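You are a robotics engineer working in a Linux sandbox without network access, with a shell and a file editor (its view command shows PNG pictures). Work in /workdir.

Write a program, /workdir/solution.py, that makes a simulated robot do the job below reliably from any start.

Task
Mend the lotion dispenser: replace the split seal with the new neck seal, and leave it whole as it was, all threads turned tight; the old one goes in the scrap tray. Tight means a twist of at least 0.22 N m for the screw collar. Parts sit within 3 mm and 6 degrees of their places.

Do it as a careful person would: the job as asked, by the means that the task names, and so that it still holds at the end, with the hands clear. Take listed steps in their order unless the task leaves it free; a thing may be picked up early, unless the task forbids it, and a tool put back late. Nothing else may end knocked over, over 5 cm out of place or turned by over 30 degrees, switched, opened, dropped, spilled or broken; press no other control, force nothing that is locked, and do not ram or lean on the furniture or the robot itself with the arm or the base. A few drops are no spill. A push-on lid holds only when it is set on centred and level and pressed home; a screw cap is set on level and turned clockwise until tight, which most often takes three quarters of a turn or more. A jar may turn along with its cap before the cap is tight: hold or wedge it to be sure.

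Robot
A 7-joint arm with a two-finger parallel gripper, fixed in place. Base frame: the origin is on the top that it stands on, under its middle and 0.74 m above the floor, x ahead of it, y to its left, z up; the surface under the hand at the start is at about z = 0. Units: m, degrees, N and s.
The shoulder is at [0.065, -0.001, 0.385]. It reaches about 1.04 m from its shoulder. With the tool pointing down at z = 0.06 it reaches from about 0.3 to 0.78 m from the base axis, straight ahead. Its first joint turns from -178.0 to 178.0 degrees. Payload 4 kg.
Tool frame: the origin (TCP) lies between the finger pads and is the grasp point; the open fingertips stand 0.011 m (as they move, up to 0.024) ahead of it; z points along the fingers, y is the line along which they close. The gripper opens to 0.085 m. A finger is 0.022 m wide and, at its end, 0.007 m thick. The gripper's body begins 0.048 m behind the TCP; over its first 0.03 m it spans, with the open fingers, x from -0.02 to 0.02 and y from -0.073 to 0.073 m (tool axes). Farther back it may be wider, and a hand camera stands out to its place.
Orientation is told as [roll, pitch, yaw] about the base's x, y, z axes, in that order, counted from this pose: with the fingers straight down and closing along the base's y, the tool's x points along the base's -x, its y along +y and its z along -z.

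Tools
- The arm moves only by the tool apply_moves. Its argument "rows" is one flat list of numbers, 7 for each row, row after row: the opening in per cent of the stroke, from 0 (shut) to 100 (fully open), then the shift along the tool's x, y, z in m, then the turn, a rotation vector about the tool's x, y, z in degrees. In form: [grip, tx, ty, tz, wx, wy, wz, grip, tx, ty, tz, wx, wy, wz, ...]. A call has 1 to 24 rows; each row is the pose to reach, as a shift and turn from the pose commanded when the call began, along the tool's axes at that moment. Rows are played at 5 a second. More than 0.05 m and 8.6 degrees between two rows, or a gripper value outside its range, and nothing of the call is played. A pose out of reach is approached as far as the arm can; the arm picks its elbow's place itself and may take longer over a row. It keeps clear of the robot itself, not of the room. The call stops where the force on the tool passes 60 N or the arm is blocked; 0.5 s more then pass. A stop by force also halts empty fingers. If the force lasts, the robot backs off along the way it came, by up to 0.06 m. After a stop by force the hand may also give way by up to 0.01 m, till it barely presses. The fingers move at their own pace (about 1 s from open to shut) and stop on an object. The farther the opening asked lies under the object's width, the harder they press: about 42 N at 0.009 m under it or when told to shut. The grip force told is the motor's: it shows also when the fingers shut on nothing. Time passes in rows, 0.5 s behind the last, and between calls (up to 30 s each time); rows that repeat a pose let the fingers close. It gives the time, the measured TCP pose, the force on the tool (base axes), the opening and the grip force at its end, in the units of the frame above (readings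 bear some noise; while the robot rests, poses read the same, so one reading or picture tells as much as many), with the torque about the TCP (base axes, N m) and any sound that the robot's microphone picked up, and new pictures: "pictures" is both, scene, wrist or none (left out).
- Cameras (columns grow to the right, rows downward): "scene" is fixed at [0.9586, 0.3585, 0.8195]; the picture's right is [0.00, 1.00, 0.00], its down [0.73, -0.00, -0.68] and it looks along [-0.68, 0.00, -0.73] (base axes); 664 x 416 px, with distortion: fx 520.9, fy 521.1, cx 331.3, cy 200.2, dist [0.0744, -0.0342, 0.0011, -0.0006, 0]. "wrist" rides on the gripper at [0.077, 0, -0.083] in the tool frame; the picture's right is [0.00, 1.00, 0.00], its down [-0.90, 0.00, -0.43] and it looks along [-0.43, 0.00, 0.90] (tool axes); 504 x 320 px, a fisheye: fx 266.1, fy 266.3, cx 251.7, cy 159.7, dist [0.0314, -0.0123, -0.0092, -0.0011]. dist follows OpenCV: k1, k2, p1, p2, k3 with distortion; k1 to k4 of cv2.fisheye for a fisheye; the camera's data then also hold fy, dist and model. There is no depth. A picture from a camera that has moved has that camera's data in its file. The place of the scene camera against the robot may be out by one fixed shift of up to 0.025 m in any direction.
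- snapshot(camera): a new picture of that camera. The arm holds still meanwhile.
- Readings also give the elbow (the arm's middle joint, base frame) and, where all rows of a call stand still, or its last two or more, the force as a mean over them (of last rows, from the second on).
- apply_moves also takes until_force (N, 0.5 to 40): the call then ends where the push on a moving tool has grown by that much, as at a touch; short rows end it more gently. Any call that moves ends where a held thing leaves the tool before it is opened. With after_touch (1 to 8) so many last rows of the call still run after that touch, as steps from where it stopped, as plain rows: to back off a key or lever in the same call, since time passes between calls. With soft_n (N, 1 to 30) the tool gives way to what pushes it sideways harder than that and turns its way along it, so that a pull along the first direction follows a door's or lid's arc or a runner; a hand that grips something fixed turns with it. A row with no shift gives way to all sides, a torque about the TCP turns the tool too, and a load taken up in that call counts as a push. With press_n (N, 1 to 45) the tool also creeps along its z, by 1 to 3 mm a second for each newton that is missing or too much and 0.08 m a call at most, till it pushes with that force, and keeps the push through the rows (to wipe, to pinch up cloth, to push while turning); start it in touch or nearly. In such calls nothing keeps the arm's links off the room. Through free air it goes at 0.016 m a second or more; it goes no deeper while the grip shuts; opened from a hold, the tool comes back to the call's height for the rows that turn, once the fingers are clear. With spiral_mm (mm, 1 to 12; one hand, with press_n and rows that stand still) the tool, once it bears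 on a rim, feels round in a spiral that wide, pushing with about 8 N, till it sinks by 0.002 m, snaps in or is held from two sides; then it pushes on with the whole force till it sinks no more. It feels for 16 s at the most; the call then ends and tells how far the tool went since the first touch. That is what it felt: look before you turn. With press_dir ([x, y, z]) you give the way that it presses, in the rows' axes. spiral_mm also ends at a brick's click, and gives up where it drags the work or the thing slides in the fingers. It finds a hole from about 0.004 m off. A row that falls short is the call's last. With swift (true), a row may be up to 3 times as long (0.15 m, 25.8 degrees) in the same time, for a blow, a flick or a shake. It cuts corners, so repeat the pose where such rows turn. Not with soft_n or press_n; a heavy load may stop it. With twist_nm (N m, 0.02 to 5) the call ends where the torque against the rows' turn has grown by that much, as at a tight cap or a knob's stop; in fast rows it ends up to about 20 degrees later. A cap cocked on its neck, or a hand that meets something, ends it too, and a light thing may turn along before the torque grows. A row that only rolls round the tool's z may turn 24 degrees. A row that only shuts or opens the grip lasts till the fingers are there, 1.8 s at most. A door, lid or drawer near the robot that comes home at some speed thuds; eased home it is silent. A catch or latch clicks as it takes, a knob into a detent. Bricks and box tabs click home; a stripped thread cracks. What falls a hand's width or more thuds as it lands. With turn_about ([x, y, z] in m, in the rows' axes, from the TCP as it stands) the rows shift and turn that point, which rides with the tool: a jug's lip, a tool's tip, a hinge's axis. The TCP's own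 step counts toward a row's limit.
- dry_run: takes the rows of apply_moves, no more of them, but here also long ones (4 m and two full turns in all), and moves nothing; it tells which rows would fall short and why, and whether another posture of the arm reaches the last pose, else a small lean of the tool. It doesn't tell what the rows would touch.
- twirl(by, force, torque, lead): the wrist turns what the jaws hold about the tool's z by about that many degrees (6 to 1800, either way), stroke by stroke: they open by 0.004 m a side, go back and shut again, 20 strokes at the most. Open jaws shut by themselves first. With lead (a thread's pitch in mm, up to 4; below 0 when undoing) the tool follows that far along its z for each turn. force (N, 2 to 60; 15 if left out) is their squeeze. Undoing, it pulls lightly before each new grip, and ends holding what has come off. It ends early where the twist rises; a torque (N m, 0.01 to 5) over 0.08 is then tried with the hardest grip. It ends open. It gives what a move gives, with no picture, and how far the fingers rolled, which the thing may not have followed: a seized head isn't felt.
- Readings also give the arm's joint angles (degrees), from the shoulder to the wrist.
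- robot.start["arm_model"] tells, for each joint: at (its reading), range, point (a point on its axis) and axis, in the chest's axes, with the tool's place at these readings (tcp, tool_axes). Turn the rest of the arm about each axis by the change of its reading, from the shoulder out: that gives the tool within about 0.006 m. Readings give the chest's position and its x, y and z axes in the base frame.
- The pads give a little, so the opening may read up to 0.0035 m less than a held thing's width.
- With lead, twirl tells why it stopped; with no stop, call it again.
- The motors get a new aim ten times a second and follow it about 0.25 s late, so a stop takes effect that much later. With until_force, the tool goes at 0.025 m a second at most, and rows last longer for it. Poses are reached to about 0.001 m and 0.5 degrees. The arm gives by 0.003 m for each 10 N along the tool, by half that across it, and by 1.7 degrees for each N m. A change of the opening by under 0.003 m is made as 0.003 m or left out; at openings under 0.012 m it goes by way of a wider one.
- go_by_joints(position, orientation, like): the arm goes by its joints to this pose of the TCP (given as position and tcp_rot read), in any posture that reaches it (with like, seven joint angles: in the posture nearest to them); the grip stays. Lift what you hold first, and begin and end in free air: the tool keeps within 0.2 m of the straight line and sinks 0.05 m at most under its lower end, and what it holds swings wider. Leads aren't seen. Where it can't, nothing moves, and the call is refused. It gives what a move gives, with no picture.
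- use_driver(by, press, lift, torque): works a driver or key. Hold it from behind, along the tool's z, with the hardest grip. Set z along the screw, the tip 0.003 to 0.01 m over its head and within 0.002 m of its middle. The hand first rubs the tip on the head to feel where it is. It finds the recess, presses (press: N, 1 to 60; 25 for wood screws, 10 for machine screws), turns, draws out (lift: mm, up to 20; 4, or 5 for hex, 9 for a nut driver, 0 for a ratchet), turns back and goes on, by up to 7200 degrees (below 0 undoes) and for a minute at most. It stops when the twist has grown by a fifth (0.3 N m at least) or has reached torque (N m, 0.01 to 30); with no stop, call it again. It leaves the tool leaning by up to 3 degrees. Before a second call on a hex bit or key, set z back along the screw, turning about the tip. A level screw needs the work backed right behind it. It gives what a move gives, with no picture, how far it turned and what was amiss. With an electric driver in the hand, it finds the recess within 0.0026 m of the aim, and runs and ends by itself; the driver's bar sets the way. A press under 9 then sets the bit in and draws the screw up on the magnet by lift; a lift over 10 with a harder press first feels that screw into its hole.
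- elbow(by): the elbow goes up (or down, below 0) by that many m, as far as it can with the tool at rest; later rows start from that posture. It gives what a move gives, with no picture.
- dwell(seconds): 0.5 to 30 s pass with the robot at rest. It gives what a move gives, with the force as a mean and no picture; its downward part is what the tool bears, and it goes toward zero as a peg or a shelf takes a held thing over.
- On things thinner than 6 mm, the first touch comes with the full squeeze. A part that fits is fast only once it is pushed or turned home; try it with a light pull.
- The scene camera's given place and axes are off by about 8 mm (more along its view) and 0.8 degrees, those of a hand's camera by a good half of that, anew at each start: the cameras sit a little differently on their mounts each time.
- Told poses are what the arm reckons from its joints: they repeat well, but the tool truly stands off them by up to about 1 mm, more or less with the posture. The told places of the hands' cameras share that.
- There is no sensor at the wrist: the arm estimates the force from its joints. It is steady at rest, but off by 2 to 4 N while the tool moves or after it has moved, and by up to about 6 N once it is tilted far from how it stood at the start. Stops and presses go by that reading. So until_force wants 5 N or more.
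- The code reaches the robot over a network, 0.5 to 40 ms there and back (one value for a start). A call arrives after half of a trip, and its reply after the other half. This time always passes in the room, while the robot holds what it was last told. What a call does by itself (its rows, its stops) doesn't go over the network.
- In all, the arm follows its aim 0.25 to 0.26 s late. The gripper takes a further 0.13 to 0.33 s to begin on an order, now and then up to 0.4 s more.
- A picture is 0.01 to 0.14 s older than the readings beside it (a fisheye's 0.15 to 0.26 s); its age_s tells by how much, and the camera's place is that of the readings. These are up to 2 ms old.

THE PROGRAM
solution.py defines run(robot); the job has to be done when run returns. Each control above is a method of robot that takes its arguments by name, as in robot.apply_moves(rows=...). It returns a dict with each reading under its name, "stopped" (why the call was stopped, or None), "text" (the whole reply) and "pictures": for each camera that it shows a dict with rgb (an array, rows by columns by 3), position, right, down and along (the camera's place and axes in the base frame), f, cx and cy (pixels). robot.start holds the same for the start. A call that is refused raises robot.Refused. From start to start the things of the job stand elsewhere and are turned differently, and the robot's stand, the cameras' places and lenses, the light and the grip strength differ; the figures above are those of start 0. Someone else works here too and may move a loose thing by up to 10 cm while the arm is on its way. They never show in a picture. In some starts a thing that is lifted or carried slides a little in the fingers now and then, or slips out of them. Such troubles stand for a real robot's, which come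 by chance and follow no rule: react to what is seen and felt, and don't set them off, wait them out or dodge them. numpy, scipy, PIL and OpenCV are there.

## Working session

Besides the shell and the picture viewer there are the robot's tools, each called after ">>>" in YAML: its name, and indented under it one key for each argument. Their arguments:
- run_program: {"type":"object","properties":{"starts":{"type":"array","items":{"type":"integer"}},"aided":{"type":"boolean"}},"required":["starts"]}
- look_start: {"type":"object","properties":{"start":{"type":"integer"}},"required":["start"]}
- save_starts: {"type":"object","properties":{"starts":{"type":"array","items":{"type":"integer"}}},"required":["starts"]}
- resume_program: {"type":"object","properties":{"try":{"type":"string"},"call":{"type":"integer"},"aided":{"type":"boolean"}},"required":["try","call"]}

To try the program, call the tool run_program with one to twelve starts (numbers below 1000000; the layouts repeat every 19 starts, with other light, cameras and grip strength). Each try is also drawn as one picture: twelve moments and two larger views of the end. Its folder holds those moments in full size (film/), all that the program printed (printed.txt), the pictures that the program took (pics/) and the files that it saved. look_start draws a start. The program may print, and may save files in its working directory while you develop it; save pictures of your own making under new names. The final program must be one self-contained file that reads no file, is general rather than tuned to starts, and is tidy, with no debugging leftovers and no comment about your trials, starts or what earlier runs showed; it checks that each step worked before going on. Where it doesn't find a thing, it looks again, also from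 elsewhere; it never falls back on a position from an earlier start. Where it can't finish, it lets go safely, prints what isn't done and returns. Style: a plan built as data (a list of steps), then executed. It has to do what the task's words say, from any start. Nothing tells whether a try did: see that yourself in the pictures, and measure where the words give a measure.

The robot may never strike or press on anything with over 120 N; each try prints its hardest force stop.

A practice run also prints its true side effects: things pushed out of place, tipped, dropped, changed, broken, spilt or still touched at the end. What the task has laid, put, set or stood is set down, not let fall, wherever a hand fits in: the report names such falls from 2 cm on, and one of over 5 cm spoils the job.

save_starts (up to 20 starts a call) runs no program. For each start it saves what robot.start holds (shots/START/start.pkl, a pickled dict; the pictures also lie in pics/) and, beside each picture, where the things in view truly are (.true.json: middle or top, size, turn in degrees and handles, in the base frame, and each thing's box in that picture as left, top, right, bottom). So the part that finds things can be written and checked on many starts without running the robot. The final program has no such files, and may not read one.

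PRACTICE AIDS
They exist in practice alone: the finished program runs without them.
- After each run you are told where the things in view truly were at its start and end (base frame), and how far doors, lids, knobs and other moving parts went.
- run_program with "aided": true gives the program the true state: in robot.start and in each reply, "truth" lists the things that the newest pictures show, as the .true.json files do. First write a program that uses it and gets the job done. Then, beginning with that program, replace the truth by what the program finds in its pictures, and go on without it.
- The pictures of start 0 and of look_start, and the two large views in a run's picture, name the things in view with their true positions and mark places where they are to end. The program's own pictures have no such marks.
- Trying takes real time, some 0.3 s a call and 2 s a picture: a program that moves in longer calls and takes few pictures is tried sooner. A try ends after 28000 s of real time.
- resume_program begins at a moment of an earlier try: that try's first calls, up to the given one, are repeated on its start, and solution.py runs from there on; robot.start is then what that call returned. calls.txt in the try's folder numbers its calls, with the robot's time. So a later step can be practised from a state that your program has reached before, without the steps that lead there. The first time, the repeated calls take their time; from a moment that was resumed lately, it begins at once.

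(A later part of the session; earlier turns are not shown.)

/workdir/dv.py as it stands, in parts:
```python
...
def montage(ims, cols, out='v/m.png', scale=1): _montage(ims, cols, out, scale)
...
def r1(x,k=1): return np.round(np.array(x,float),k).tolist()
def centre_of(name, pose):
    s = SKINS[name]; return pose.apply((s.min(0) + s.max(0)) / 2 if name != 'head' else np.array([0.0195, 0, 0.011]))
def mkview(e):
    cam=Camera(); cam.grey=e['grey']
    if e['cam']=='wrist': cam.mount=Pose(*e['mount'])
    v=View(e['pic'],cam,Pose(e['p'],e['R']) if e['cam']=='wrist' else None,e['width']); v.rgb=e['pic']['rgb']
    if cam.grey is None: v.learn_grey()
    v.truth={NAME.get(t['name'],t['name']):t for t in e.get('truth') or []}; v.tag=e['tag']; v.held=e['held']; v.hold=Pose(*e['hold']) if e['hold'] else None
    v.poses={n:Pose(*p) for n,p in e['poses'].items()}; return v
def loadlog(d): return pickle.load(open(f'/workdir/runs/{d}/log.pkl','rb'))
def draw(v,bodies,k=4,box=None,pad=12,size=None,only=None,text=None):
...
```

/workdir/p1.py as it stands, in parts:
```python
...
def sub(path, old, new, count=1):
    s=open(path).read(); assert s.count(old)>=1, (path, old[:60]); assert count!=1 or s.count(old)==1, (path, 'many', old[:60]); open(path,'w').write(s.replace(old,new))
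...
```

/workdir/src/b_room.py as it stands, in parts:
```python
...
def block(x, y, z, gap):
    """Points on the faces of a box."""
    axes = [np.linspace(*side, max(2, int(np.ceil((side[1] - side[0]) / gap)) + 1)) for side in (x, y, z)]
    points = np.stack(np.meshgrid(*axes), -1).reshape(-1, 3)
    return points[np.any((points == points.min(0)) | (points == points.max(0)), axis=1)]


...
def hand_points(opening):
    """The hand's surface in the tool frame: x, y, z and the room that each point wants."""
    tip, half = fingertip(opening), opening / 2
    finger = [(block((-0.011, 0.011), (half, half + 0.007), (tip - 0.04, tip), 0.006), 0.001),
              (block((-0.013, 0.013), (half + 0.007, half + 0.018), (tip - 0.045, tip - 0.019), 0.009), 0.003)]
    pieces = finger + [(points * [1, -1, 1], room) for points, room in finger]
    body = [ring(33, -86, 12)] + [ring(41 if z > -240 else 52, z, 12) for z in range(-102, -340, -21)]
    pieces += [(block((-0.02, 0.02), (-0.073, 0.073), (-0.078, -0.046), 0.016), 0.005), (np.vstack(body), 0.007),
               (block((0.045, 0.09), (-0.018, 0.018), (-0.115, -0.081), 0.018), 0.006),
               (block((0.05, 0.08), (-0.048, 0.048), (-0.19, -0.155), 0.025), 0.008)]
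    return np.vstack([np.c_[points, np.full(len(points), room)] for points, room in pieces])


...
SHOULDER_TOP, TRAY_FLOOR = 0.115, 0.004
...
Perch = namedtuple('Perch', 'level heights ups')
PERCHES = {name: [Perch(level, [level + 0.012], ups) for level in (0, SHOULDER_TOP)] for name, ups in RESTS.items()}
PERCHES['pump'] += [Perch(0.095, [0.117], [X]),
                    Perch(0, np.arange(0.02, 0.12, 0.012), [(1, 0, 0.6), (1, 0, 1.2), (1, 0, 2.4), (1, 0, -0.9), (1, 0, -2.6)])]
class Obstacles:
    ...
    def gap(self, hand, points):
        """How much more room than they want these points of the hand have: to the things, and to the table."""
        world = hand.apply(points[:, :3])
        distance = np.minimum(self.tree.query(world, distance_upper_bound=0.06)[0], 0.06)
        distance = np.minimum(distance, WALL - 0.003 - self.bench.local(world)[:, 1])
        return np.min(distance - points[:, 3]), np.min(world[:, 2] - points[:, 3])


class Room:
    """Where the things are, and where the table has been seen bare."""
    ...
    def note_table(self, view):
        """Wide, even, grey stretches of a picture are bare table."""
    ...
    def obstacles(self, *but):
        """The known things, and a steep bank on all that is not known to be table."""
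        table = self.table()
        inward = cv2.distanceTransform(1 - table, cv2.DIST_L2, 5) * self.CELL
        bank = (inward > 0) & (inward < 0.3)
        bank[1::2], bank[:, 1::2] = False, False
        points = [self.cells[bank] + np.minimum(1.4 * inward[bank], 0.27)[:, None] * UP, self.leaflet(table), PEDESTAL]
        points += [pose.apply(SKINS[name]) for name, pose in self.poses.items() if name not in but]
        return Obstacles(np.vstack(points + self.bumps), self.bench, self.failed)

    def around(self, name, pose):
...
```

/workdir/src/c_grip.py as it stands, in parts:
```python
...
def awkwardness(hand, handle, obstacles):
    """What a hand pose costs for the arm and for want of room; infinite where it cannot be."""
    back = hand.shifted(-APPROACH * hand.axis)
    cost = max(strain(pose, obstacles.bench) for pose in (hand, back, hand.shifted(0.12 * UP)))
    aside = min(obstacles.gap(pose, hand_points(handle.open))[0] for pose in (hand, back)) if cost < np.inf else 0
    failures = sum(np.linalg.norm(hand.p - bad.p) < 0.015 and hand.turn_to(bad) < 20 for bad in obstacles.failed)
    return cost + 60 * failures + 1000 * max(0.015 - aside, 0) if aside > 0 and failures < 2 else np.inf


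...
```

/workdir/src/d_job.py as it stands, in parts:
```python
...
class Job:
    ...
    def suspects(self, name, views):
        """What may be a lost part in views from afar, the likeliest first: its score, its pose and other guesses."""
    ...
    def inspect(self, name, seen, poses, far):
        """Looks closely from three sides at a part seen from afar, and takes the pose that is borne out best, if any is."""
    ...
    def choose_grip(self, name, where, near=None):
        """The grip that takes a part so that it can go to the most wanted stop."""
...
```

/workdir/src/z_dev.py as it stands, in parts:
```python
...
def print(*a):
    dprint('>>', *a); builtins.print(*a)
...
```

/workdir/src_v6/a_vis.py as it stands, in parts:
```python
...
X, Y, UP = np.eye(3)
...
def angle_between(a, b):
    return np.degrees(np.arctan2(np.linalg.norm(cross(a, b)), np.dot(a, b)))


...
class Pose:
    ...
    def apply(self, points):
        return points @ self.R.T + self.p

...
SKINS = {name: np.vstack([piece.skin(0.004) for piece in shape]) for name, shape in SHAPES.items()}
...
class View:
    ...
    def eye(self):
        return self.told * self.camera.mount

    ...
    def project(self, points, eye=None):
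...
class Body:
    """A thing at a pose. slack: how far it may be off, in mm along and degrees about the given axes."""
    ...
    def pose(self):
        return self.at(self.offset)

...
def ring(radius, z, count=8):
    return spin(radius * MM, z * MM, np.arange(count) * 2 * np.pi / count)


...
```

>>> run_program:
  starts: [225,236,241,242,243,244]
  aided: true

```text
start 225: the program ran to its end; ended at 861 s after 481 calls; force stops 0; side effects: none; picture: runs/044_start225/film.png
truly, at the start (base frame, m): neck seal middle [0.548, 0.047, 0.008], turned -24.0 degrees; lotion pump middle [0.4, 0.11, 0.12], turned 0.0 degrees; screw collar middle [0.4, 0.11, 0.135], turned 0.0 degrees; pump head middle [0.42, 0.11, 0.189], turned 0.0 degrees; scrap top [0.591, -0.074, 0.004], turned 63.0 degrees; dispenser leaflet middle [0.599, 0.34, 0.133], turned 7.0 degrees; bulk lotion bottle middle [0.4, 0.11, 0.069], turned 0.0 degrees
truly, at the end (base frame, m): lotion pump middle [0.4, 0.109, 0.119], turned 0.0 degrees; screw collar middle [0.4, 0.109, 0.135], turned 127.0 degrees; pump head middle [0.419, 0.109, 0.189], turned -1.0 degrees; split seal middle [0.593, -0.073, 0.012], turned 153.0 degrees; scrap top [0.591, -0.074, 0.004], turned 64.0 degrees; bulk lotion bottle middle [0.4, 0.109, 0.069], turned 0.0 degrees; dispenser leaflet middle [0.599, 0.34, 0.133], turned 7.0 degrees; scrap tray middle [0.591, -0.074, 0.011], turned 64.0 degrees
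  head: injected drop
  head: the fingers met something on the way in
  head: the fingers met something on the way in
  old seal: injected drop
  old seal: the fingers met something on the way in
The dispenser is mended.

start 236: the program ran to its end; ended at 1286 s after 730 calls; force stops 0; side effects: none; picture: runs/044_start236/film.png
truly, at the start (base frame, m): neck seal middle [0.543, -0.022, 0.008], turned -74.0 degrees; lotion pump middle [0.4, 0.11, 0.12], turned 0.0 degrees; screw collar middle [0.4, 0.11, 0.135], turned 0.0 degrees; pump head middle [0.42, 0.11, 0.189], turned 0.0 degrees; scrap top [0.669, 0.127, 0.004], turned -176.0 degrees; bulk lotion bottle middle [0.4, 0.11, 0.069], turned 0.0 degrees
truly, at the end (base frame, m): lotion pump middle [0.401, 0.109, 0.119], turned -1.0 degrees; screw collar middle [0.401, 0.109, 0.135], turned 107.0 degrees; pump head middle [0.421, 0.109, 0.189], turned 0.0 degrees; split seal middle [0.671, 0.13, 0.012], turned 41.0 degrees; scrap top [0.669, 0.127, 0.004], turned -176.0 degrees; bulk lotion bottle middle [0.401, 0.109, 0.069], turned 0.0 degrees; scrap tray middle [0.669, 0.127, 0.011], turned -176.0 degrees
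  head: injected drop
  collar: injected drop
  new seal: injected drop
  head: injected drop
The dispenser is mended.

start 241: the program ran to its end; ended at 958 s after 555 calls; force stops 0; side effects: none; picture: runs/044_start241/film.png
truly, at the start (base frame, m): neck seal middle [0.504, -0.105, 0.008], turned 111.0 degrees; lotion pump middle [0.45, 0.01, 0.12], turned 0.0 degrees; screw collar middle [0.45, 0.01, 0.135], turned 0.0 degrees; pump head middle [0.47, 0.01, 0.189], turned 0.0 degrees; scrap top [0.606, 0.025, 0.004], turned 77.0 degrees; bulk lotion bottle middle [0.45, 0.01, 0.069], turned 0.0 degrees; dispenser leaflet middle [0.749, 0.223, 0.133], turned 1.0 degrees; scrap tray middle [0.606, 0.025, 0.011], turned 77.0 degrees
truly, at the end (base frame, m): lotion pump middle [0.45, 0.011, 0.119], turned 1.0 degrees; screw collar middle [0.45, 0.01, 0.135], turned 133.0 degrees; pump head middle [0.47, -0.016, 0.147], turned 4.0 degrees; split seal middle [0.609, 0.026, 0.012], turned 128.0 degrees; scrap top [0.605, 0.026, 0.004], turned 77.0 degrees; dispenser leaflet middle [0.749, 0.223, 0.133], turned 1.0 degrees; bulk lotion bottle middle [0.45, 0.01, 0.069], turned 1.0 degrees; scrap tray middle [0.605, 0.026, 0.011], turned 77.0 degrees
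  old seal: injected drop
  new seal: injected drop
  head: injected drop
Stopped: the head is not to be seen. Not done: press the head on.

start 242: the program ran to its end; ended at 812 s after 454 calls; force stops 0; side effects: none; picture: runs/044_start242/film.png
truly, at the start (base frame, m): neck seal middle [0.574, -0.028, 0.008], turned -119.0 degrees; lotion pump middle [0.45, 0.06, 0.12], turned 0.0 degrees; screw collar middle [0.45, 0.06, 0.135], turned 0.0 degrees; pump head middle [0.47, 0.06, 0.189], turned 0.0 degrees; scrap top [0.683, 0.094, 0.004], turned 163.0 degrees; bulk lotion bottle middle [0.45, 0.06, 0.069], turned 0.0 degrees
truly, at the end (base frame, m): lotion pump middle [0.45, 0.059, 0.119], turned -176.0 degrees; screw collar middle [0.45, 0.059, 0.135], turned 109.0 degrees; pump head middle [0.47, 0.059, 0.189], turned 0.0 degrees; split seal middle [0.685, 0.094, 0.012], turned 30.0 degrees; scrap top [0.683, 0.094, 0.004], turned 163.0 degrees; bulk lotion bottle middle [0.45, 0.059, 0.069], turned 0.0 degrees; scrap tray middle [0.683, 0.094, 0.011], turned 163.0 degrees
  collar: injected drop
  pump: injected drop
  head: injected drop
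The dispenser is mended.

start 243: the program ran to its end; ended at 1434 s after 756 calls; force stops 0; side effects: none; picture: runs/044_start243/film.png
truly, at the start (base frame, m): neck seal middle [0.625, -0.01, 0.008], turned -2.0 degrees; lotion pump middle [0.45, 0.01, 0.12], turned 0.0 degrees; screw collar middle [0.45, 0.01, 0.135], turned 0.0 degrees; pump head middle [0.47, 0.01, 0.189], turned 0.0 degrees; scrap top [0.652, -0.134, 0.004], turned 18.0 degrees; dispenser leaflet middle [0.732, 0.268, 0.133], turned -10.0 degrees; bulk lotion bottle middle [0.45, 0.01, 0.069], turned 0.0 degrees
truly, at the end (base frame, m): lotion pump middle [0.449, 0.009, 0.119], turned 1.0 degrees; screw collar middle [0.45, 0.009, 0.135], turned 45.0 degrees; pump head middle [0.604, -0.116, 0.021], turned 125.0 degrees; split seal middle [0.656, -0.141, 0.012], turned -47.0 degrees; scrap top [0.654, -0.139, 0.004], turned 18.0 degrees; scrap tray middle [0.654, -0.139, 0.011], turned 18.0 degrees; bulk lotion bottle middle [0.45, 0.009, 0.069], turned 0.0 degrees
  collar: injected drop
  head: injected drop
  head: the fingers met something on the way in
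  head: the fingers met something on the way in
  head: the fingers met something on the way in
  head: the fingers met something on the way in
  head: the fingers met something on the way in
  head: the fingers met something on the way in
  head: the fingers met something on the way in
  head: the fingers met something on the way in
  head: the fingers met something on the way in
  head: the fingers met something on the way in
  head: the fingers met something on the way in
  head: the fingers met something on the way in
  head: the fingers met something on the way in
Stopped: the head keeps giving trouble. Not done: press the head on.

start 244: the program ran to its end; ended at 717 s after 414 calls; force stops 0; side effects: lp collar on the floor; picture: runs/044_start244/film.png
truly, at the start (base frame, m): neck seal middle [0.548, 0.047, 0.008], turned -24.0 degrees; lotion pump middle [0.4, 0.11, 0.12], turned 0.0 degrees; screw collar middle [0.4, 0.11, 0.135], turned 0.0 degrees; pump head middle [0.42, 0.11, 0.189], turned 0.0 degrees; scrap top [0.591, -0.074, 0.004], turned 63.0 degrees; bulk lotion bottle middle [0.4, 0.11, 0.069], turned 0.0 degrees; scrap tray middle [0.591, -0.074, 0.011], turned 63.0 degrees
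truly, at the end (base frame, m): neck seal middle [0.548, 0.047, 0.008], turned -24.0 degrees; lotion pump middle [0.4, 0.109, 0.12], turned 2.0 degrees; pump head middle [0.64, 0.115, 0.011], turned 10.0 degrees; split seal middle [0.4, 0.11, 0.135], turned 2.0 degrees; scrap top [0.591, -0.074, 0.004], turned 63.0 degrees; dispenser leaflet middle [0.599, 0.34, 0.133], turned 7.0 degrees; bulk lotion bottle middle [0.4, 0.11, 0.069], turned 2.0 degrees
  head: injected drop
  head: it has slipped out of the fingers
  collar: injected drop
Stopped: the collar is not to be seen. Not done: unscrew the collar; lift the pump into its stand; put the split seal in the scrap tray; look at the open neck; fit the new seal; put the pump back; set the collar on; turn the collar tight; look at the stem; press the head on.
```

```bash
cd /workdir; grep -l CRASH runs/044_*/dev.txt; cat lg.sh; sed -n '/== press the head on/,$p' runs/044_start241/dev.txt | cut -c1-220 | head -50; echo ------; sed -n '/== press the head on/,$p' runs/044_start243/dev.txt | cut -c1-200 | head -70
```

```text
#!/bin/bash
# lg.sh run "from-pattern" "to-pattern"
sed -n "/$2/,/$3/p" runs/$1/dev.txt | grep -v '^    refit' | sed 's/stopped in row/row/; s/the force on the tool changed by as much[ a-z]*/touch/; s/apply_moves//; s/the tool went since the first touch/went/' | cut -c1-${4:-190}
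== press the head on #372 t=691.8
    choose_grip head w26 lean 0U roll 0 strain 0 at [417.0, -149.0, 26.0]
    refit head 0.97 [413.6, -147.6, 0.0] tilt 0.0 yaw -24.8
    refit head 0.58 [413.8, -147.6, 0.0] tilt 0.0 yaw -34.8
    refit head 0.64 [413.7, -147.6, 0.0] tilt 0.0 yaw -31.9
    refit head 0.98 [413.6, -147.6, 0.0] tilt 0.0 yaw -24.8
    refit head 0.98 [413.6, -147.6, 0.0] tilt 0.0 yaw -24.8
    refit head 0.71 [413.6, -147.6, 0.0] tilt 0.0 yaw -22.5
    refit head 0.59 [413.7, -147.6, 0.0] tilt 0.0 yaw -16.1
    refit head 0.60 [413.7, -147.6, -0.0] tilt 0.0 yaw -13.7
    refit head 0.57 [413.7, -147.6, 0.0] tilt 0.0 yaw -9.4
    refit head 0.98 [413.4, -147.4, -0.4] tilt 0.5 yaw -24.7
    measure [67] head 0.98 [413.6, -147.6, 0.0] err [-0.6, 1.3, -0.0] tilt 0.0/0 yaw -0.8
    choose_grip head w26 lean 0U roll -2 strain 0 at [414.0, -148.0, 26.0]
    check_hold [68] head in hand [0.1, -0.8, 26.1] [0.2, 0.5, -0.2] sc 0.89 w 0.0259 f 43.6 err [-1.0, 0.9, 0.2] tilt 0.6/0 yaw -0.9
    choose_stop bottle tilt 0 lean 1U roll -1 strain 0 at [449.0, 10.0, 204.0]
INJECT head #392 from [-0.0, -0.0, 0.23] to [0.02, -0.027, 0.147] tilt 69
>>   head: injected drop
    recover #395 held None [448.0, 11.0, 280.0]
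    inspect [84] #467 head False [443.5, -53.6, 128.8]
>> Stopped: the head is not to be seen. Not done: press the head on.
cpu 113 calls 555 headroom (np.float64(0.001), 525)
------
== press the head on #270 t=529.6
    choose_grip head w26 lean 0D roll 0 strain 0 at [451.0, -149.0, 26.0]
    refit head 0.00 [451.3, -149.6, 0.0] tilt 0.0 yaw -22.0
    refit head 0.00 [451.4, -149.8, 0.0] tilt 0.0 yaw -45.3
    refit head 0.00 [451.1, -149.0, 0.0] tilt 0.0 yaw -36.4
    refit head 0.00 [451.1, -149.9, 0.0] tilt 0.0 yaw -33.4
    refit head 0.00 [451.0, -149.2, 0.0] tilt 0.0 yaw -25.1
    refit head 0.00 [451.5, -149.6, 0.0] tilt 0.0 yaw -15.6
    refit head 0.00 [451.7, -149.1, 0.0] tilt 0.0 yaw -10.7
    refit head 0.00 [451.5, -149.6, 0.0] tilt 0.0 yaw -5.5
    refit head 0.00 [451.6, -149.2, 0.0] tilt 0.0 yaw -0.3
    refit head 0.06 [452.3, -151.5, 0.1] tilt 0.2 yaw -47.0
    measure [49] head 0.00 [451.4, -149.8, 0.0] err [-31.8, 38.3, -0.0] tilt 0.0/0 yaw -33.3
    inspect [55] #298 head True [477.0, -197.7, 0.0] tilt 0 err [-1.0, 0.0, 0.0] tilt 0.0/0 yaw -0.8
    choose_grip head w26 lean 0D roll 13 strain 1 at [477.0, -198.0, 26.0]
    refit head 0.98 [477.6, -197.8, 0.0] tilt 0.0 yaw -12.8
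    refit head 0.54 [477.7, -197.8, 0.0] tilt 0.0 yaw -28.3
    refit head 0.62 [477.7, -197.8, 0.0] tilt 0.0 yaw -21.8
    refit head 0.63 [477.7, -197.8, 0.0] tilt 0.0 yaw -20.4
    refit head 0.98 [477.6, -197.8, 0.0] tilt 0.0 yaw -12.8
    refit head 0.98 [477.6, -197.8, 0.0] tilt 0.0 yaw -12.8
    refit head 0.62 [477.7, -197.9, 0.0] tilt 0.0 yaw -6.1
    refit head 0.61 [477.7, -197.8, 0.0] tilt 0.0 yaw -3.1
    refit head 0.55 [477.7, -197.8, 0.0] tilt 0.0 yaw 5.3
    refit head 0.99 [477.2, -197.6, -0.0] tilt 1.4 yaw -12.8
    measure [56] head 0.98 [477.6, -197.8, 0.0] err [-0.3, -0.1, 0.0] tilt 0.0/0 yaw -0.8
    choose_grip head w26 lean 0D roll 13 strain 1 at [478.0, -198.0, 26.0]
    check_hold [57] head in hand [0.1, 0.5, 25.8] [-0.2, 1.3, 0.7] sc 0.90 w 0.026 f 39.0 err [-1.3, -0.1, -0.2] tilt 1.4/0 yaw -1.0
    choose_stop bottle tilt 0 lean 1U roll -4 strain 0 at [448.0, 10.0, 204.0]
    #314 601.0 apply_moves  {'heard': 'thud'} [0.4478, 0.0087, 0.2352] [-0.9, -1.1, -0.4] 0.0308
INJECT head #319 from [-0.0, -0.0, 0.24] to [0.153, -0.118, 0.021] tilt 11
>>   head: injected drop
    recover #322 held None [447.0, 9.0, 280.0]
    inspect [64] #346 head True [611.6, -125.9, 6.3] tilt 10 err [-0.3, -0.7, -0.5] tilt 10.0/11 yaw -1.0
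    choose_grip head w26 lean 5U roll 144 strain 10 at [613.0, -129.0, 33.0]
    refit head 0.93 [612.4, -125.5, 6.3] tilt 10.0 yaw 124.4
    refit head 0.55 [612.9, -125.3, 6.3] tilt 10.0 yaw 114.2
    refit head 0.61 [612.8, -125.4, 6.3] tilt 10.0 yaw 117.8
    refit head 0.68 [612.6, -125.5, 6.3] tilt 10.0 yaw 121.2
    refit head 0.93 [612.4, -125.4, 6.3] tilt 10.0 yaw 124.4
    refit head 0.93 [612.4, -125.5, 6.3] tilt 10.0 yaw 124.4
    refit head 0.62 [612.3, -125.7, 6.3] tilt 10.0 yaw 130.9
    refit head 0.59 [612.2, -125.8, 6.3] tilt 10.0 yaw 133.2
    refit head 0.51 [612.1, -126.0, 6.3] tilt 10.0 yaw 138.9
    refit head 0.93 [612.4, -125.2, 7.4] tilt 9.4 yaw 124.5
    measure [65] head 0.93 [612.4, -125.4, 6.3] err [0.4, -0.3, -0.5] tilt 10.0/11 yaw -0.6
    choose_grip head w26 lean 5U roll 144 strain 10 at [614.0, -129.0, 33.0]
    #353 665.1 apply_moves stopped in row 6: the force on the tool changed by as much a {} [0.6143, -0.1286, 0.0398] [-0.4, -0.3, 0.6] 0.0503
>>   head: the fingers met something on the way in
    recover #355 held None [616.0, -133.0, 85.0]
    inspect [71] #378 head True [612.0, -126.1, 6.4] tilt 10 err [-0.2, -0.9, -0.6] tilt 9.8/11 yaw -0.9
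    choose_grip head w26 lean 5D roll -52 strain 3 at [613.0, -129.0, 33.0]
    refit head 0.82 [612.1, -125.9, 6.4] tilt 9.8 yaw 123.8
    refit head 0.43 [612.5, -125.9, 6.4] tilt 9.8 yaw 115.8
    refit head 0.44 [612.3, -126.0, 6.4] tilt 9.8 yaw 118.2
    refit head 0.82 [612.1, -126.0, 6.4] tilt 9.8 yaw 123.8
    refit head 0.82 [612.1, -126.0, 6.4] tilt 9.8 yaw 123.8
    refit head 0.82 [612.1, -125.9, 6.4] tilt 9.8 yaw 123.8
    refit head 0.82 [612.1, -125.9, 6.4] tilt 9.8 yaw 123.9
    refit head 0.48 [611.8, -126.2, 6.4] tilt 9.8 yaw 130.3
    refit head 0.43 [611.6, -126.4, 6.4] tilt 9.8 yaw 133.9
    refit head 0.80 [612.6, -126.8, 8.2] tilt 10.4 yaw 124.0
    measure [72] head 0.82 [612.1, -126.0, 6.4] err [-0.0, -0.7, -0.6] tilt 9.8/11 yaw -1.2
    choose_grip head w26 lean 5D roll -52 strain 3 at [613.0, -129.0, 33.0]
    #386 729.2 apply_moves stopped in row 6: the force on the tool changed by as much a {} [0.6145, -0.1298, 0.0398] [-1.4, 0.3, 0.9] 0.0503
>>   head: the fingers met something on the way in
    recover #388 held None [614.0, -133.0, 84.0]
    inspect [78] #410 head True [612.1, -126.2, 6.5] tilt 10 err [-0.1, -0.1, -0.4] tilt 10.0/11 yaw -0.9
    choose_grip head w26 lean 10D roll 102 strain 7 at [612.0, -126.0, 33.0]
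    refit head 0.89 [612.1, -125.4, 6.5] tilt 10.0 yaw 124.3
```

View /workdir/runs/044_start241/film.png

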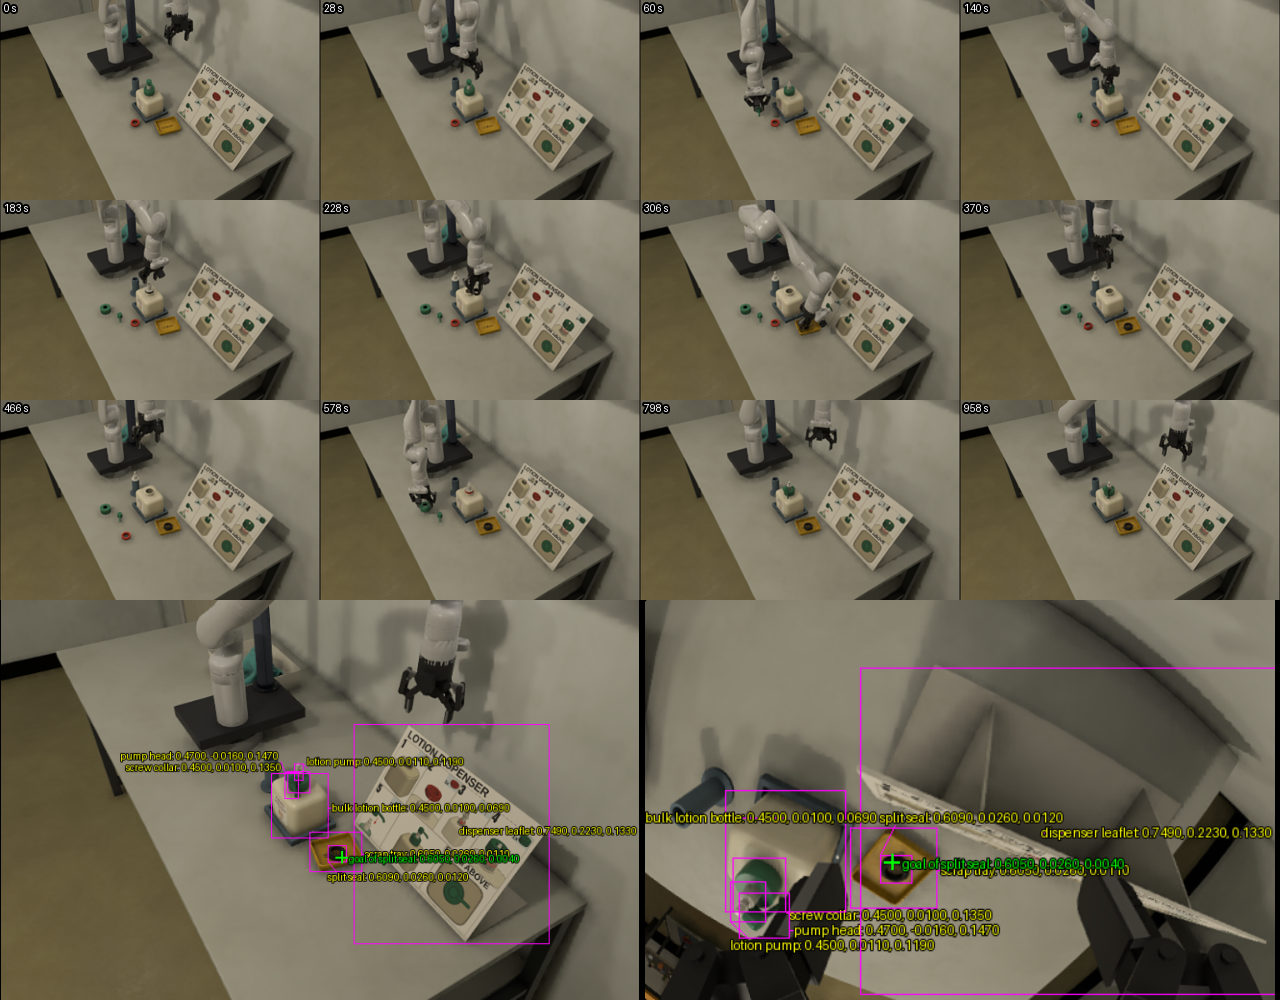

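```bash
cd /workdir; cat dv.py; cat p1.py; grep -n "met something" -B3 runs/044_start225/dev.txt | grep -v refit | cut -c1-200; grep -n "stopped in row" runs/044_start243/dev.txt | tail -14 | cut -c1-200; grep -n "refit tray" runs/044_start243/dev.txt
```

```text
import pickle, glob, sys, time
for _p in sorted(glob.glob('/workdir/src/[a-e]_*.py')): exec(open(_p).read())
from mont import montage as _montage
def montage(ims, cols, out='v/m.png', scale=1): _montage(ims, cols, out, scale)
NAME={'pump head':'head','screw collar':'collar','lotion pump':'pump','split seal':'old seal','neck seal':'new seal'}
def r1(x,k=1): return np.round(np.array(x,float),k).tolist()
def centre_of(name, pose):
    s = SKINS[name]; return pose.apply((s.min(0) + s.max(0)) / 2 if name != 'head' else np.array([0.0195, 0, 0.011]))
def mkview(e):
    cam=Camera(); cam.grey=e['grey']
    if e['cam']=='wrist': cam.mount=Pose(*e['mount'])
    v=View(e['pic'],cam,Pose(e['p'],e['R']) if e['cam']=='wrist' else None,e['width']); v.rgb=e['pic']['rgb']
    if cam.grey is None: v.learn_grey()
    v.truth={NAME.get(t['name'],t['name']):t for t in e.get('truth') or []}; v.tag=e['tag']; v.held=e['held']; v.hold=Pose(*e['hold']) if e['hold'] else None
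    v.poses={n:Pose(*p) for n,p in e['poses'].items()}; return v
def loadlog(d): return pickle.load(open(f'/workdir/runs/{d}/log.pkl','rb'))
def draw(v,bodies,k=4,box=None,pad=12,size=None,only=None,text=None):
    tr=[Trace(v,b,bodies) for b in bodies if only is None or b.name in only]
    if box is None:
        px=np.vstack([t.pixels for t in tr]+[np.zeros((0,2))]); box=np.r_[np.maximum(px.min(0)-pad,0),px.max(0)+pad].astype(int) if len(px) else np.r_[0,0,504,320]
    box=np.array(box)
    im=v.rgb[box[1]:box[3],box[0]:box[2],::-1]
    if size: k=min(size[0]/im.shape[1],size[1]/im.shape[0])
    im=cv2.resize(im,None,fx=k,fy=k,interpolation=cv2.INTER_CUBIC)
    for t in tr:
        for p,o in zip(t.pixels,t.outline):
            cv2.circle(im,tuple(np.round(((p-box[:2]+0.5)*k-0.5)*16).astype(int)),14,(255,0,255) if o else (0,255,255),-1,cv2.LINE_AA,4)
    cv2.putText(im,text or getattr(v,'tag',''),(2,12),0,0.45,(255,255,0),1)
    return im
import re
def sub(path, old, new, count=1):
    s=open(path).read(); assert s.count(old)>=1, (path, old[:60]); assert count!=1 or s.count(old)==1, (path, 'many', old[:60]); open(path,'w').write(s.replace(old,new))
def between(path, start, end, new):
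    s=open(path).read(); a=s.index(start); b=s.index(end,a) if end else len(s); open(path,'w').write(s[:a]+new+s[b:])
A,B,C,G,D=['src/'+n+'.py' for n in ('a_vis','b_room','c_arm','c_grip','d_job')]
38-    measure [15] head 0.95 [505.0, 122.0, 0.0] err [0.5, -1.4, 0.0] tilt 0.0/0 yaw -0.3
39-    choose_grip head w26 lean 0U roll -20 strain 1 at [505.0, 122.0, 26.0]
40-    #75 124.1 apply_moves stopped in row 6: the force on the tool changed by as much a {} [0.5059, 0.1224, 0.0337] [0.8, -0.8, 2.0] 0.0504
41:>>   head: the fingers met something on the way in
--
55-    measure [22] head 0.95 [505.2, 122.2, 0.0] err [0.7, -1.3, -0.0] tilt 0.0/0 yaw -0.5
56-    choose_grip head w26 lean 0U roll -20 strain 1 at [505.0, 122.0, 26.0]
57-    #110 185.3 apply_moves stopped in row 6: the force on the tool changed by as much a {} [0.5058, 0.1225, 0.034] [1.6, -1.5, 1.5] 0.0504
58:>>   head: the fingers met something on the way in
--
135-    measure [56] old seal 0.91 [527.2, -1.6, 15.6] err [-0.9, -0.6, -0.2] tilt 180.0/180
136-    choose_grip old seal w45 lean 0D roll 0 strain 0 at [527.0, -2.0, 24.0]
137-    #288 537.5 apply_moves stopped in row 6: the force on the tool changed by as much a {} [0.5281, -0.0016, 0.0347] [-0.3, -0.7, 4.2] 0.057
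138:>>   old seal: the fingers met something on the way in
118:    #219 399.6 apply_moves stopped in row 7: the force on the tool changed by as much a {} [0.4506, 0.0101, 0.176] [-0.5, 0.7, 0.0] 0.022
132:    #243 431.6 apply_moves stopped in row 7: the force on the tool changed by as much a {} [0.4483, 0.0101, 0.1565] [2.5, -1.3, -0.7] 0.0557
196:    #353 665.1 apply_moves stopped in row 6: the force on the tool changed by as much a {} [0.6143, -0.1286, 0.0398] [-0.4, -0.3, 0.6] 0.0503
213:    #386 729.2 apply_moves stopped in row 6: the force on the tool changed by as much a {} [0.6145, -0.1298, 0.0398] [-1.4, 0.3, 0.9] 0.0503
230:    #417 785.4 apply_moves stopped in row 6: the force on the tool changed by as much a {} [0.612, -0.1234, 0.0383] [-0.5, 0.1, -0.4] 0.0503
247:    #450 849.0 apply_moves stopped in row 6: the force on the tool changed by as much a {} [0.6163, -0.1337, 0.0453] [1.7, 0.8, -0.4] 0.0503
264:    #482 906.3 apply_moves stopped in row 6: the force on the tool changed by as much a {} [0.6201, -0.14, 0.0423] [-2.9, -0.6, 0.7] 0.0503
281:    #516 975.0 apply_moves stopped in row 6: the force on the tool changed by as much a {} [0.6212, -0.1388, 0.0408] [-1.6, 1.2, -1.3] 0.0503
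298:    #550 1035.9 apply_moves stopped in row 6: the force on the tool changed by as much a {} [0.6188, -0.133, 0.0422] [-3.4, 0.4, 1.9] 0.0503
331:    #616 1165.4 apply_moves stopped in row 6: the force on the tool changed by as much a {} [0.6196, -0.1378, 0.0413] [-1.2, 0.9, 2.3] 0.0503
348:    #651 1234.5 apply_moves stopped in row 6: the force on the tool changed by as much a {} [0.6281, -0.1366, 0.0415] [0.4, 1.6, -0.4] 0.0503
365:    #685 1296.8 apply_moves stopped in row 6: the force on the tool changed by as much a {} [0.6139, -0.1323, 0.0383] [-0.7, 0.3, 3.3] 0.0503
382:    #718 1358.5 apply_moves stopped in row 6: the force on the tool changed by as much a {} [0.6088, -0.1307, 0.0423] [-1.4, 0.9, 1.4] 0.0503
399:    #752 1424.8 apply_moves stopped in row 6: the force on the tool changed by as much a {} [0.6155, -0.1331, 0.0411] [-2.4, -0.5, -0.8] 0.0503
87:    refit tray 0.59 [652.4, -134.7, 0.0] tilt 0.0 yaw 17.6
```

```bash
cd /workdir; cat > e49.py <<'E'
from dv import *
ims=[]
for run,idx in (('044_start225',[15,22,56]),('044_start243',[65,72,64])):
    L=loadlog(run)
    for i in idx:
        v=mkview(L[i]); bodies=[Body(n,p) for n,p in v.poses.items()]
        ims.append(draw(v,bodies,box=(0,0,504,320),k=1.3,text=f'{run} {i}'))
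        print(run,i,{n:r1(p.p*1000,0) for n,p in v.poses.items() if n in('tray','new seal','head','bottle')},{n:(t['centre'],t['yaw']) for n,t in v.truth.items() if n in('scrap tray','new seal','head')})
montage(ims,3)
E
python3 e49.py
```

```text
044_start225 15 {'bottle': [400.0, 110.0, 0.0], 'tray': [590.0, -76.0, 0.0], 'new seal': [549.0, 45.0, 0.0], 'head': [505.0, 123.0, 0.0]} {'new seal': ([0.548, 0.047, 0.008], -24.0), 'head': ([0.524, 0.122, 0.011], -4.0), 'scrap tray': ([0.591, -0.074, 0.011], 63.0)}
044_start225 22 {'bottle': [400.0, 110.0, 0.0], 'tray': [590.0, -76.0, 0.0], 'new seal': [549.0, 45.0, 0.0], 'head': [505.0, 123.0, 0.0]} {'new seal': ([0.548, 0.047, 0.008], -24.0), 'head': ([0.524, 0.122, 0.011], -4.0), 'scrap tray': ([0.591, -0.074, 0.011], 63.0)}
044_start225 56 {'bottle': [400.0, 110.0, 0.0], 'tray': [590.0, -76.0, 0.0], 'new seal': [549.0, 45.0, 0.0], 'head': [617.0, 111.0, 0.0]} {'new seal': ([0.548, 0.047, 0.008], -24.0), 'head': ([0.636, 0.116, 0.011], 12.0), 'scrap tray': ([0.591, -0.074, 0.011], 64.0)}
044_start243 65 {'bottle': [450.0, 9.0, 0.0], 'tray': [652.0, -135.0, 0.0], 'new seal': [449.0, 10.0, 127.0], 'head': [612.0, -126.0, 6.0]} {'head': ([0.602, -0.111, 0.021], 125.0), 'scrap tray': ([0.653, -0.134, 0.011], 18.0)}
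044_start243 72 {'bottle': [450.0, 9.0, 0.0], 'tray': [652.0, -135.0, 0.0], 'new seal': [449.0, 10.0, 127.0], 'head': [612.0, -126.0, 6.0]} {'head': ([0.602, -0.111, 0.021], 125.0), 'scrap tray': ([0.653, -0.135, 0.011], 18.0)}
044_start243 64 {'bottle': [450.0, 9.0, 0.0], 'tray': [652.0, -135.0, 0.0], 'new seal': [449.0, 10.0, 127.0], 'head': [613.0, -130.0, 6.0]} {'head': ([0.602, -0.111, 0.021], 125.0), 'scrap tray': ([0.653, -0.134, 0.011], 18.0)}
```

View /workdir/v/m.png

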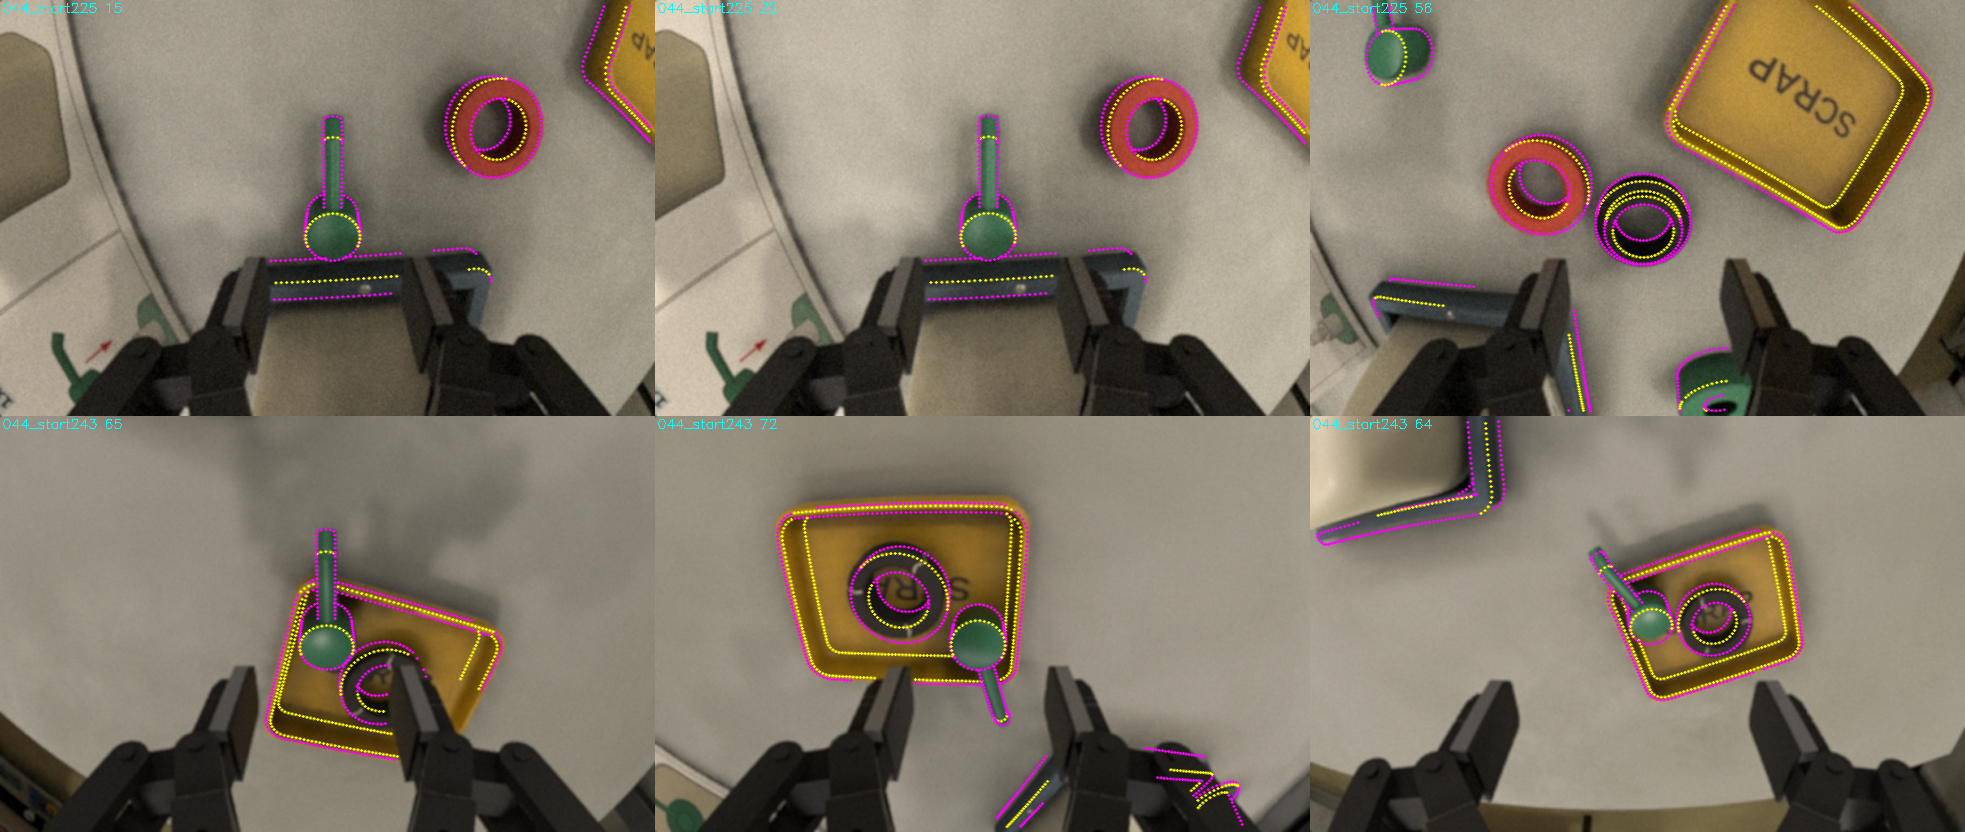

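```bash
cd /workdir; cat > e50.py <<'E'
from dv import *
L=loadlog('044_start241'); print(len(L))
ims=[]
for i in (70,71,72,82,83,84):
    v=mkview(L[i]); bodies=[Body(n,p) for n,p in v.poses.items()]
    c=v.project(np.array([0.46,-0.01,0.14])); r=int(0.075*266/np.linalg.norm(v.eye.p-[0.46,-0.01,0.14]))
    box=np.clip(np.r_[c-r,c+r],0,[504,320,504,320]).astype(int)
    ims.append(draw(v,bodies,box=box,size=(400,400),only=['collar'],text=f'{i} {v.tag}'))
montage(ims,3)
E
python3 e50.py
```

```text
100
```

View /workdir/v/m.png

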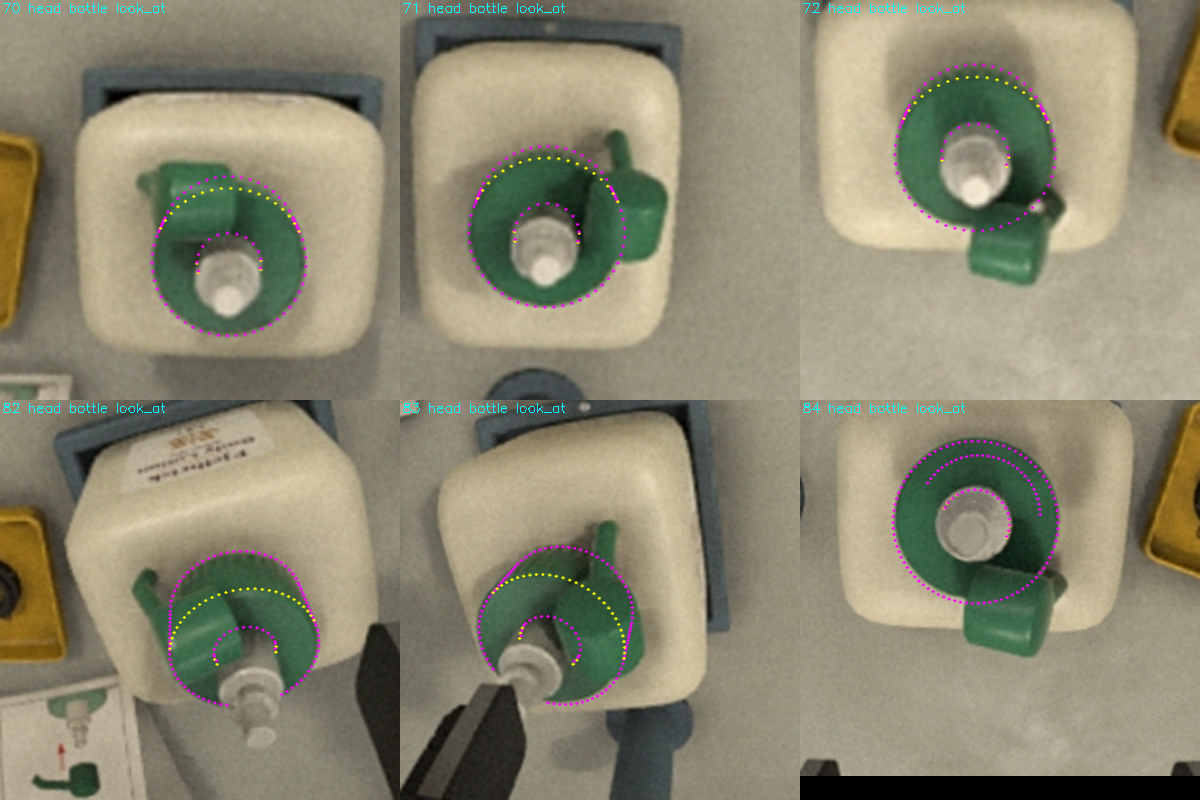

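```bash
cd /workdir; cp -r src src_v7; cat > p21.py <<'E'
from p1 import *
sub(B,"""    finger = [(block((-0.011, 0.011), (half, half + 0.007), (tip - 0.04, tip), 0.006), 0.001),
""","""    finger = [(block((-0.011, 0.011), (half, half + 0.007), (tip - 0.012, tip), 0.004), 0.001),
              (block((-0.011, 0.011), (half, half + 0.007), (tip - 0.04, tip - 0.016), 0.007), 0.001),
""")
sub(B,"body = [ring(33, -86, 12)] + [ring(41 if z > -240 else 52, z, 12) for z in range(-102, -340, -21)]",
      "body = [ring(39, -85, 18)] + [ring(41 if z > -240 else 52, z, 12) for z in range(-102, -340, -21)]")
sub(B,"""PERCHES['pump'] += [""","""PERCHES['head'] += [Perch(SHOULDER_TOP, [0.145, 0.16], [(-1, y, z) for y, z in ((0, 0), (0.6, 0), (-0.6, 0), (0, 0.6), (0, -0.6))])]
PERCHES['pump'] += [""")
sub(B,"""        points += [pose.apply(SKINS[name]) for name, pose in self.poses.items() if name not in but]
""","""        points += [pose.apply(SKINS[name]) for name, pose in self.poses.items() if name not in but]
        points += [self.poses['bottle'].apply(block((-0.063, 0.063), (-0.053, 0.053), (0.107, 0.113), 0.006))]
""")
sub(G,"""    return cost + 60 * failures + 1000 * max(0.015 - aside, 0) if aside > 0 and failures < 2 else np.inf
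""","""    if aside < 0.001 or failures > 1:
        return np.inf
    if aside < 0.012 and obstacles.gap(hand, hand_points(handle.width))[0] < 0.001:
        cost += 30
    return cost + 60 * failures + 1000 * max(0.015 - aside, 0) + 10000 * max(0.004 - aside, 0)
""")
E
python3 p21.py; cat > e51.py <<'E'
from dv import *
def stub(L,i):
    job=Job.__new__(Job); job.room=Room(); job.held=None; job.spout_turn=0
    v=mkview(L[i]); job.room.poses=dict(v.poses); job.room.bench=v.poses['nest']
    for e in L[:6]:
        if e['cam']=='wrist':
            w=mkview(e); w.camera.mount=v.camera.mount; job.room.note_table(w)
    return job
if __name__=='__main__':
    L=loadlog('044_start241'); job=stub(L,70); far=[mkview(L[i]) for i in (70,71,72)]; near=[mkview(L[i]) for i in (82,83,84)]
    t=time.time(); S=job.suspects('head',far); print(time.time()-t)
    for sc,seen,poses in S: print(round(sc,2), r1(centre_of('head',seen)*1000), round(seen.tilt), len(poses))
    job.looks_at=lambda *a: near
    for sc,seen,poses in S[:2]:
        ok=job.inspect('head',seen,poses,far); print(ok, time.time()-t)
        if ok:
            p=job.room.poses['head']; print(r1(centre_of('head',p)*1000),p.tilt,near[0].truth['head'])
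            g=job.choose_grip('head','bottle'); print(g.cost,g.handle.width,angle_between(g.hand.axis,-UP),g.hand.p); break
E
python3 e51.py
```

```text
7.629809379577637
```

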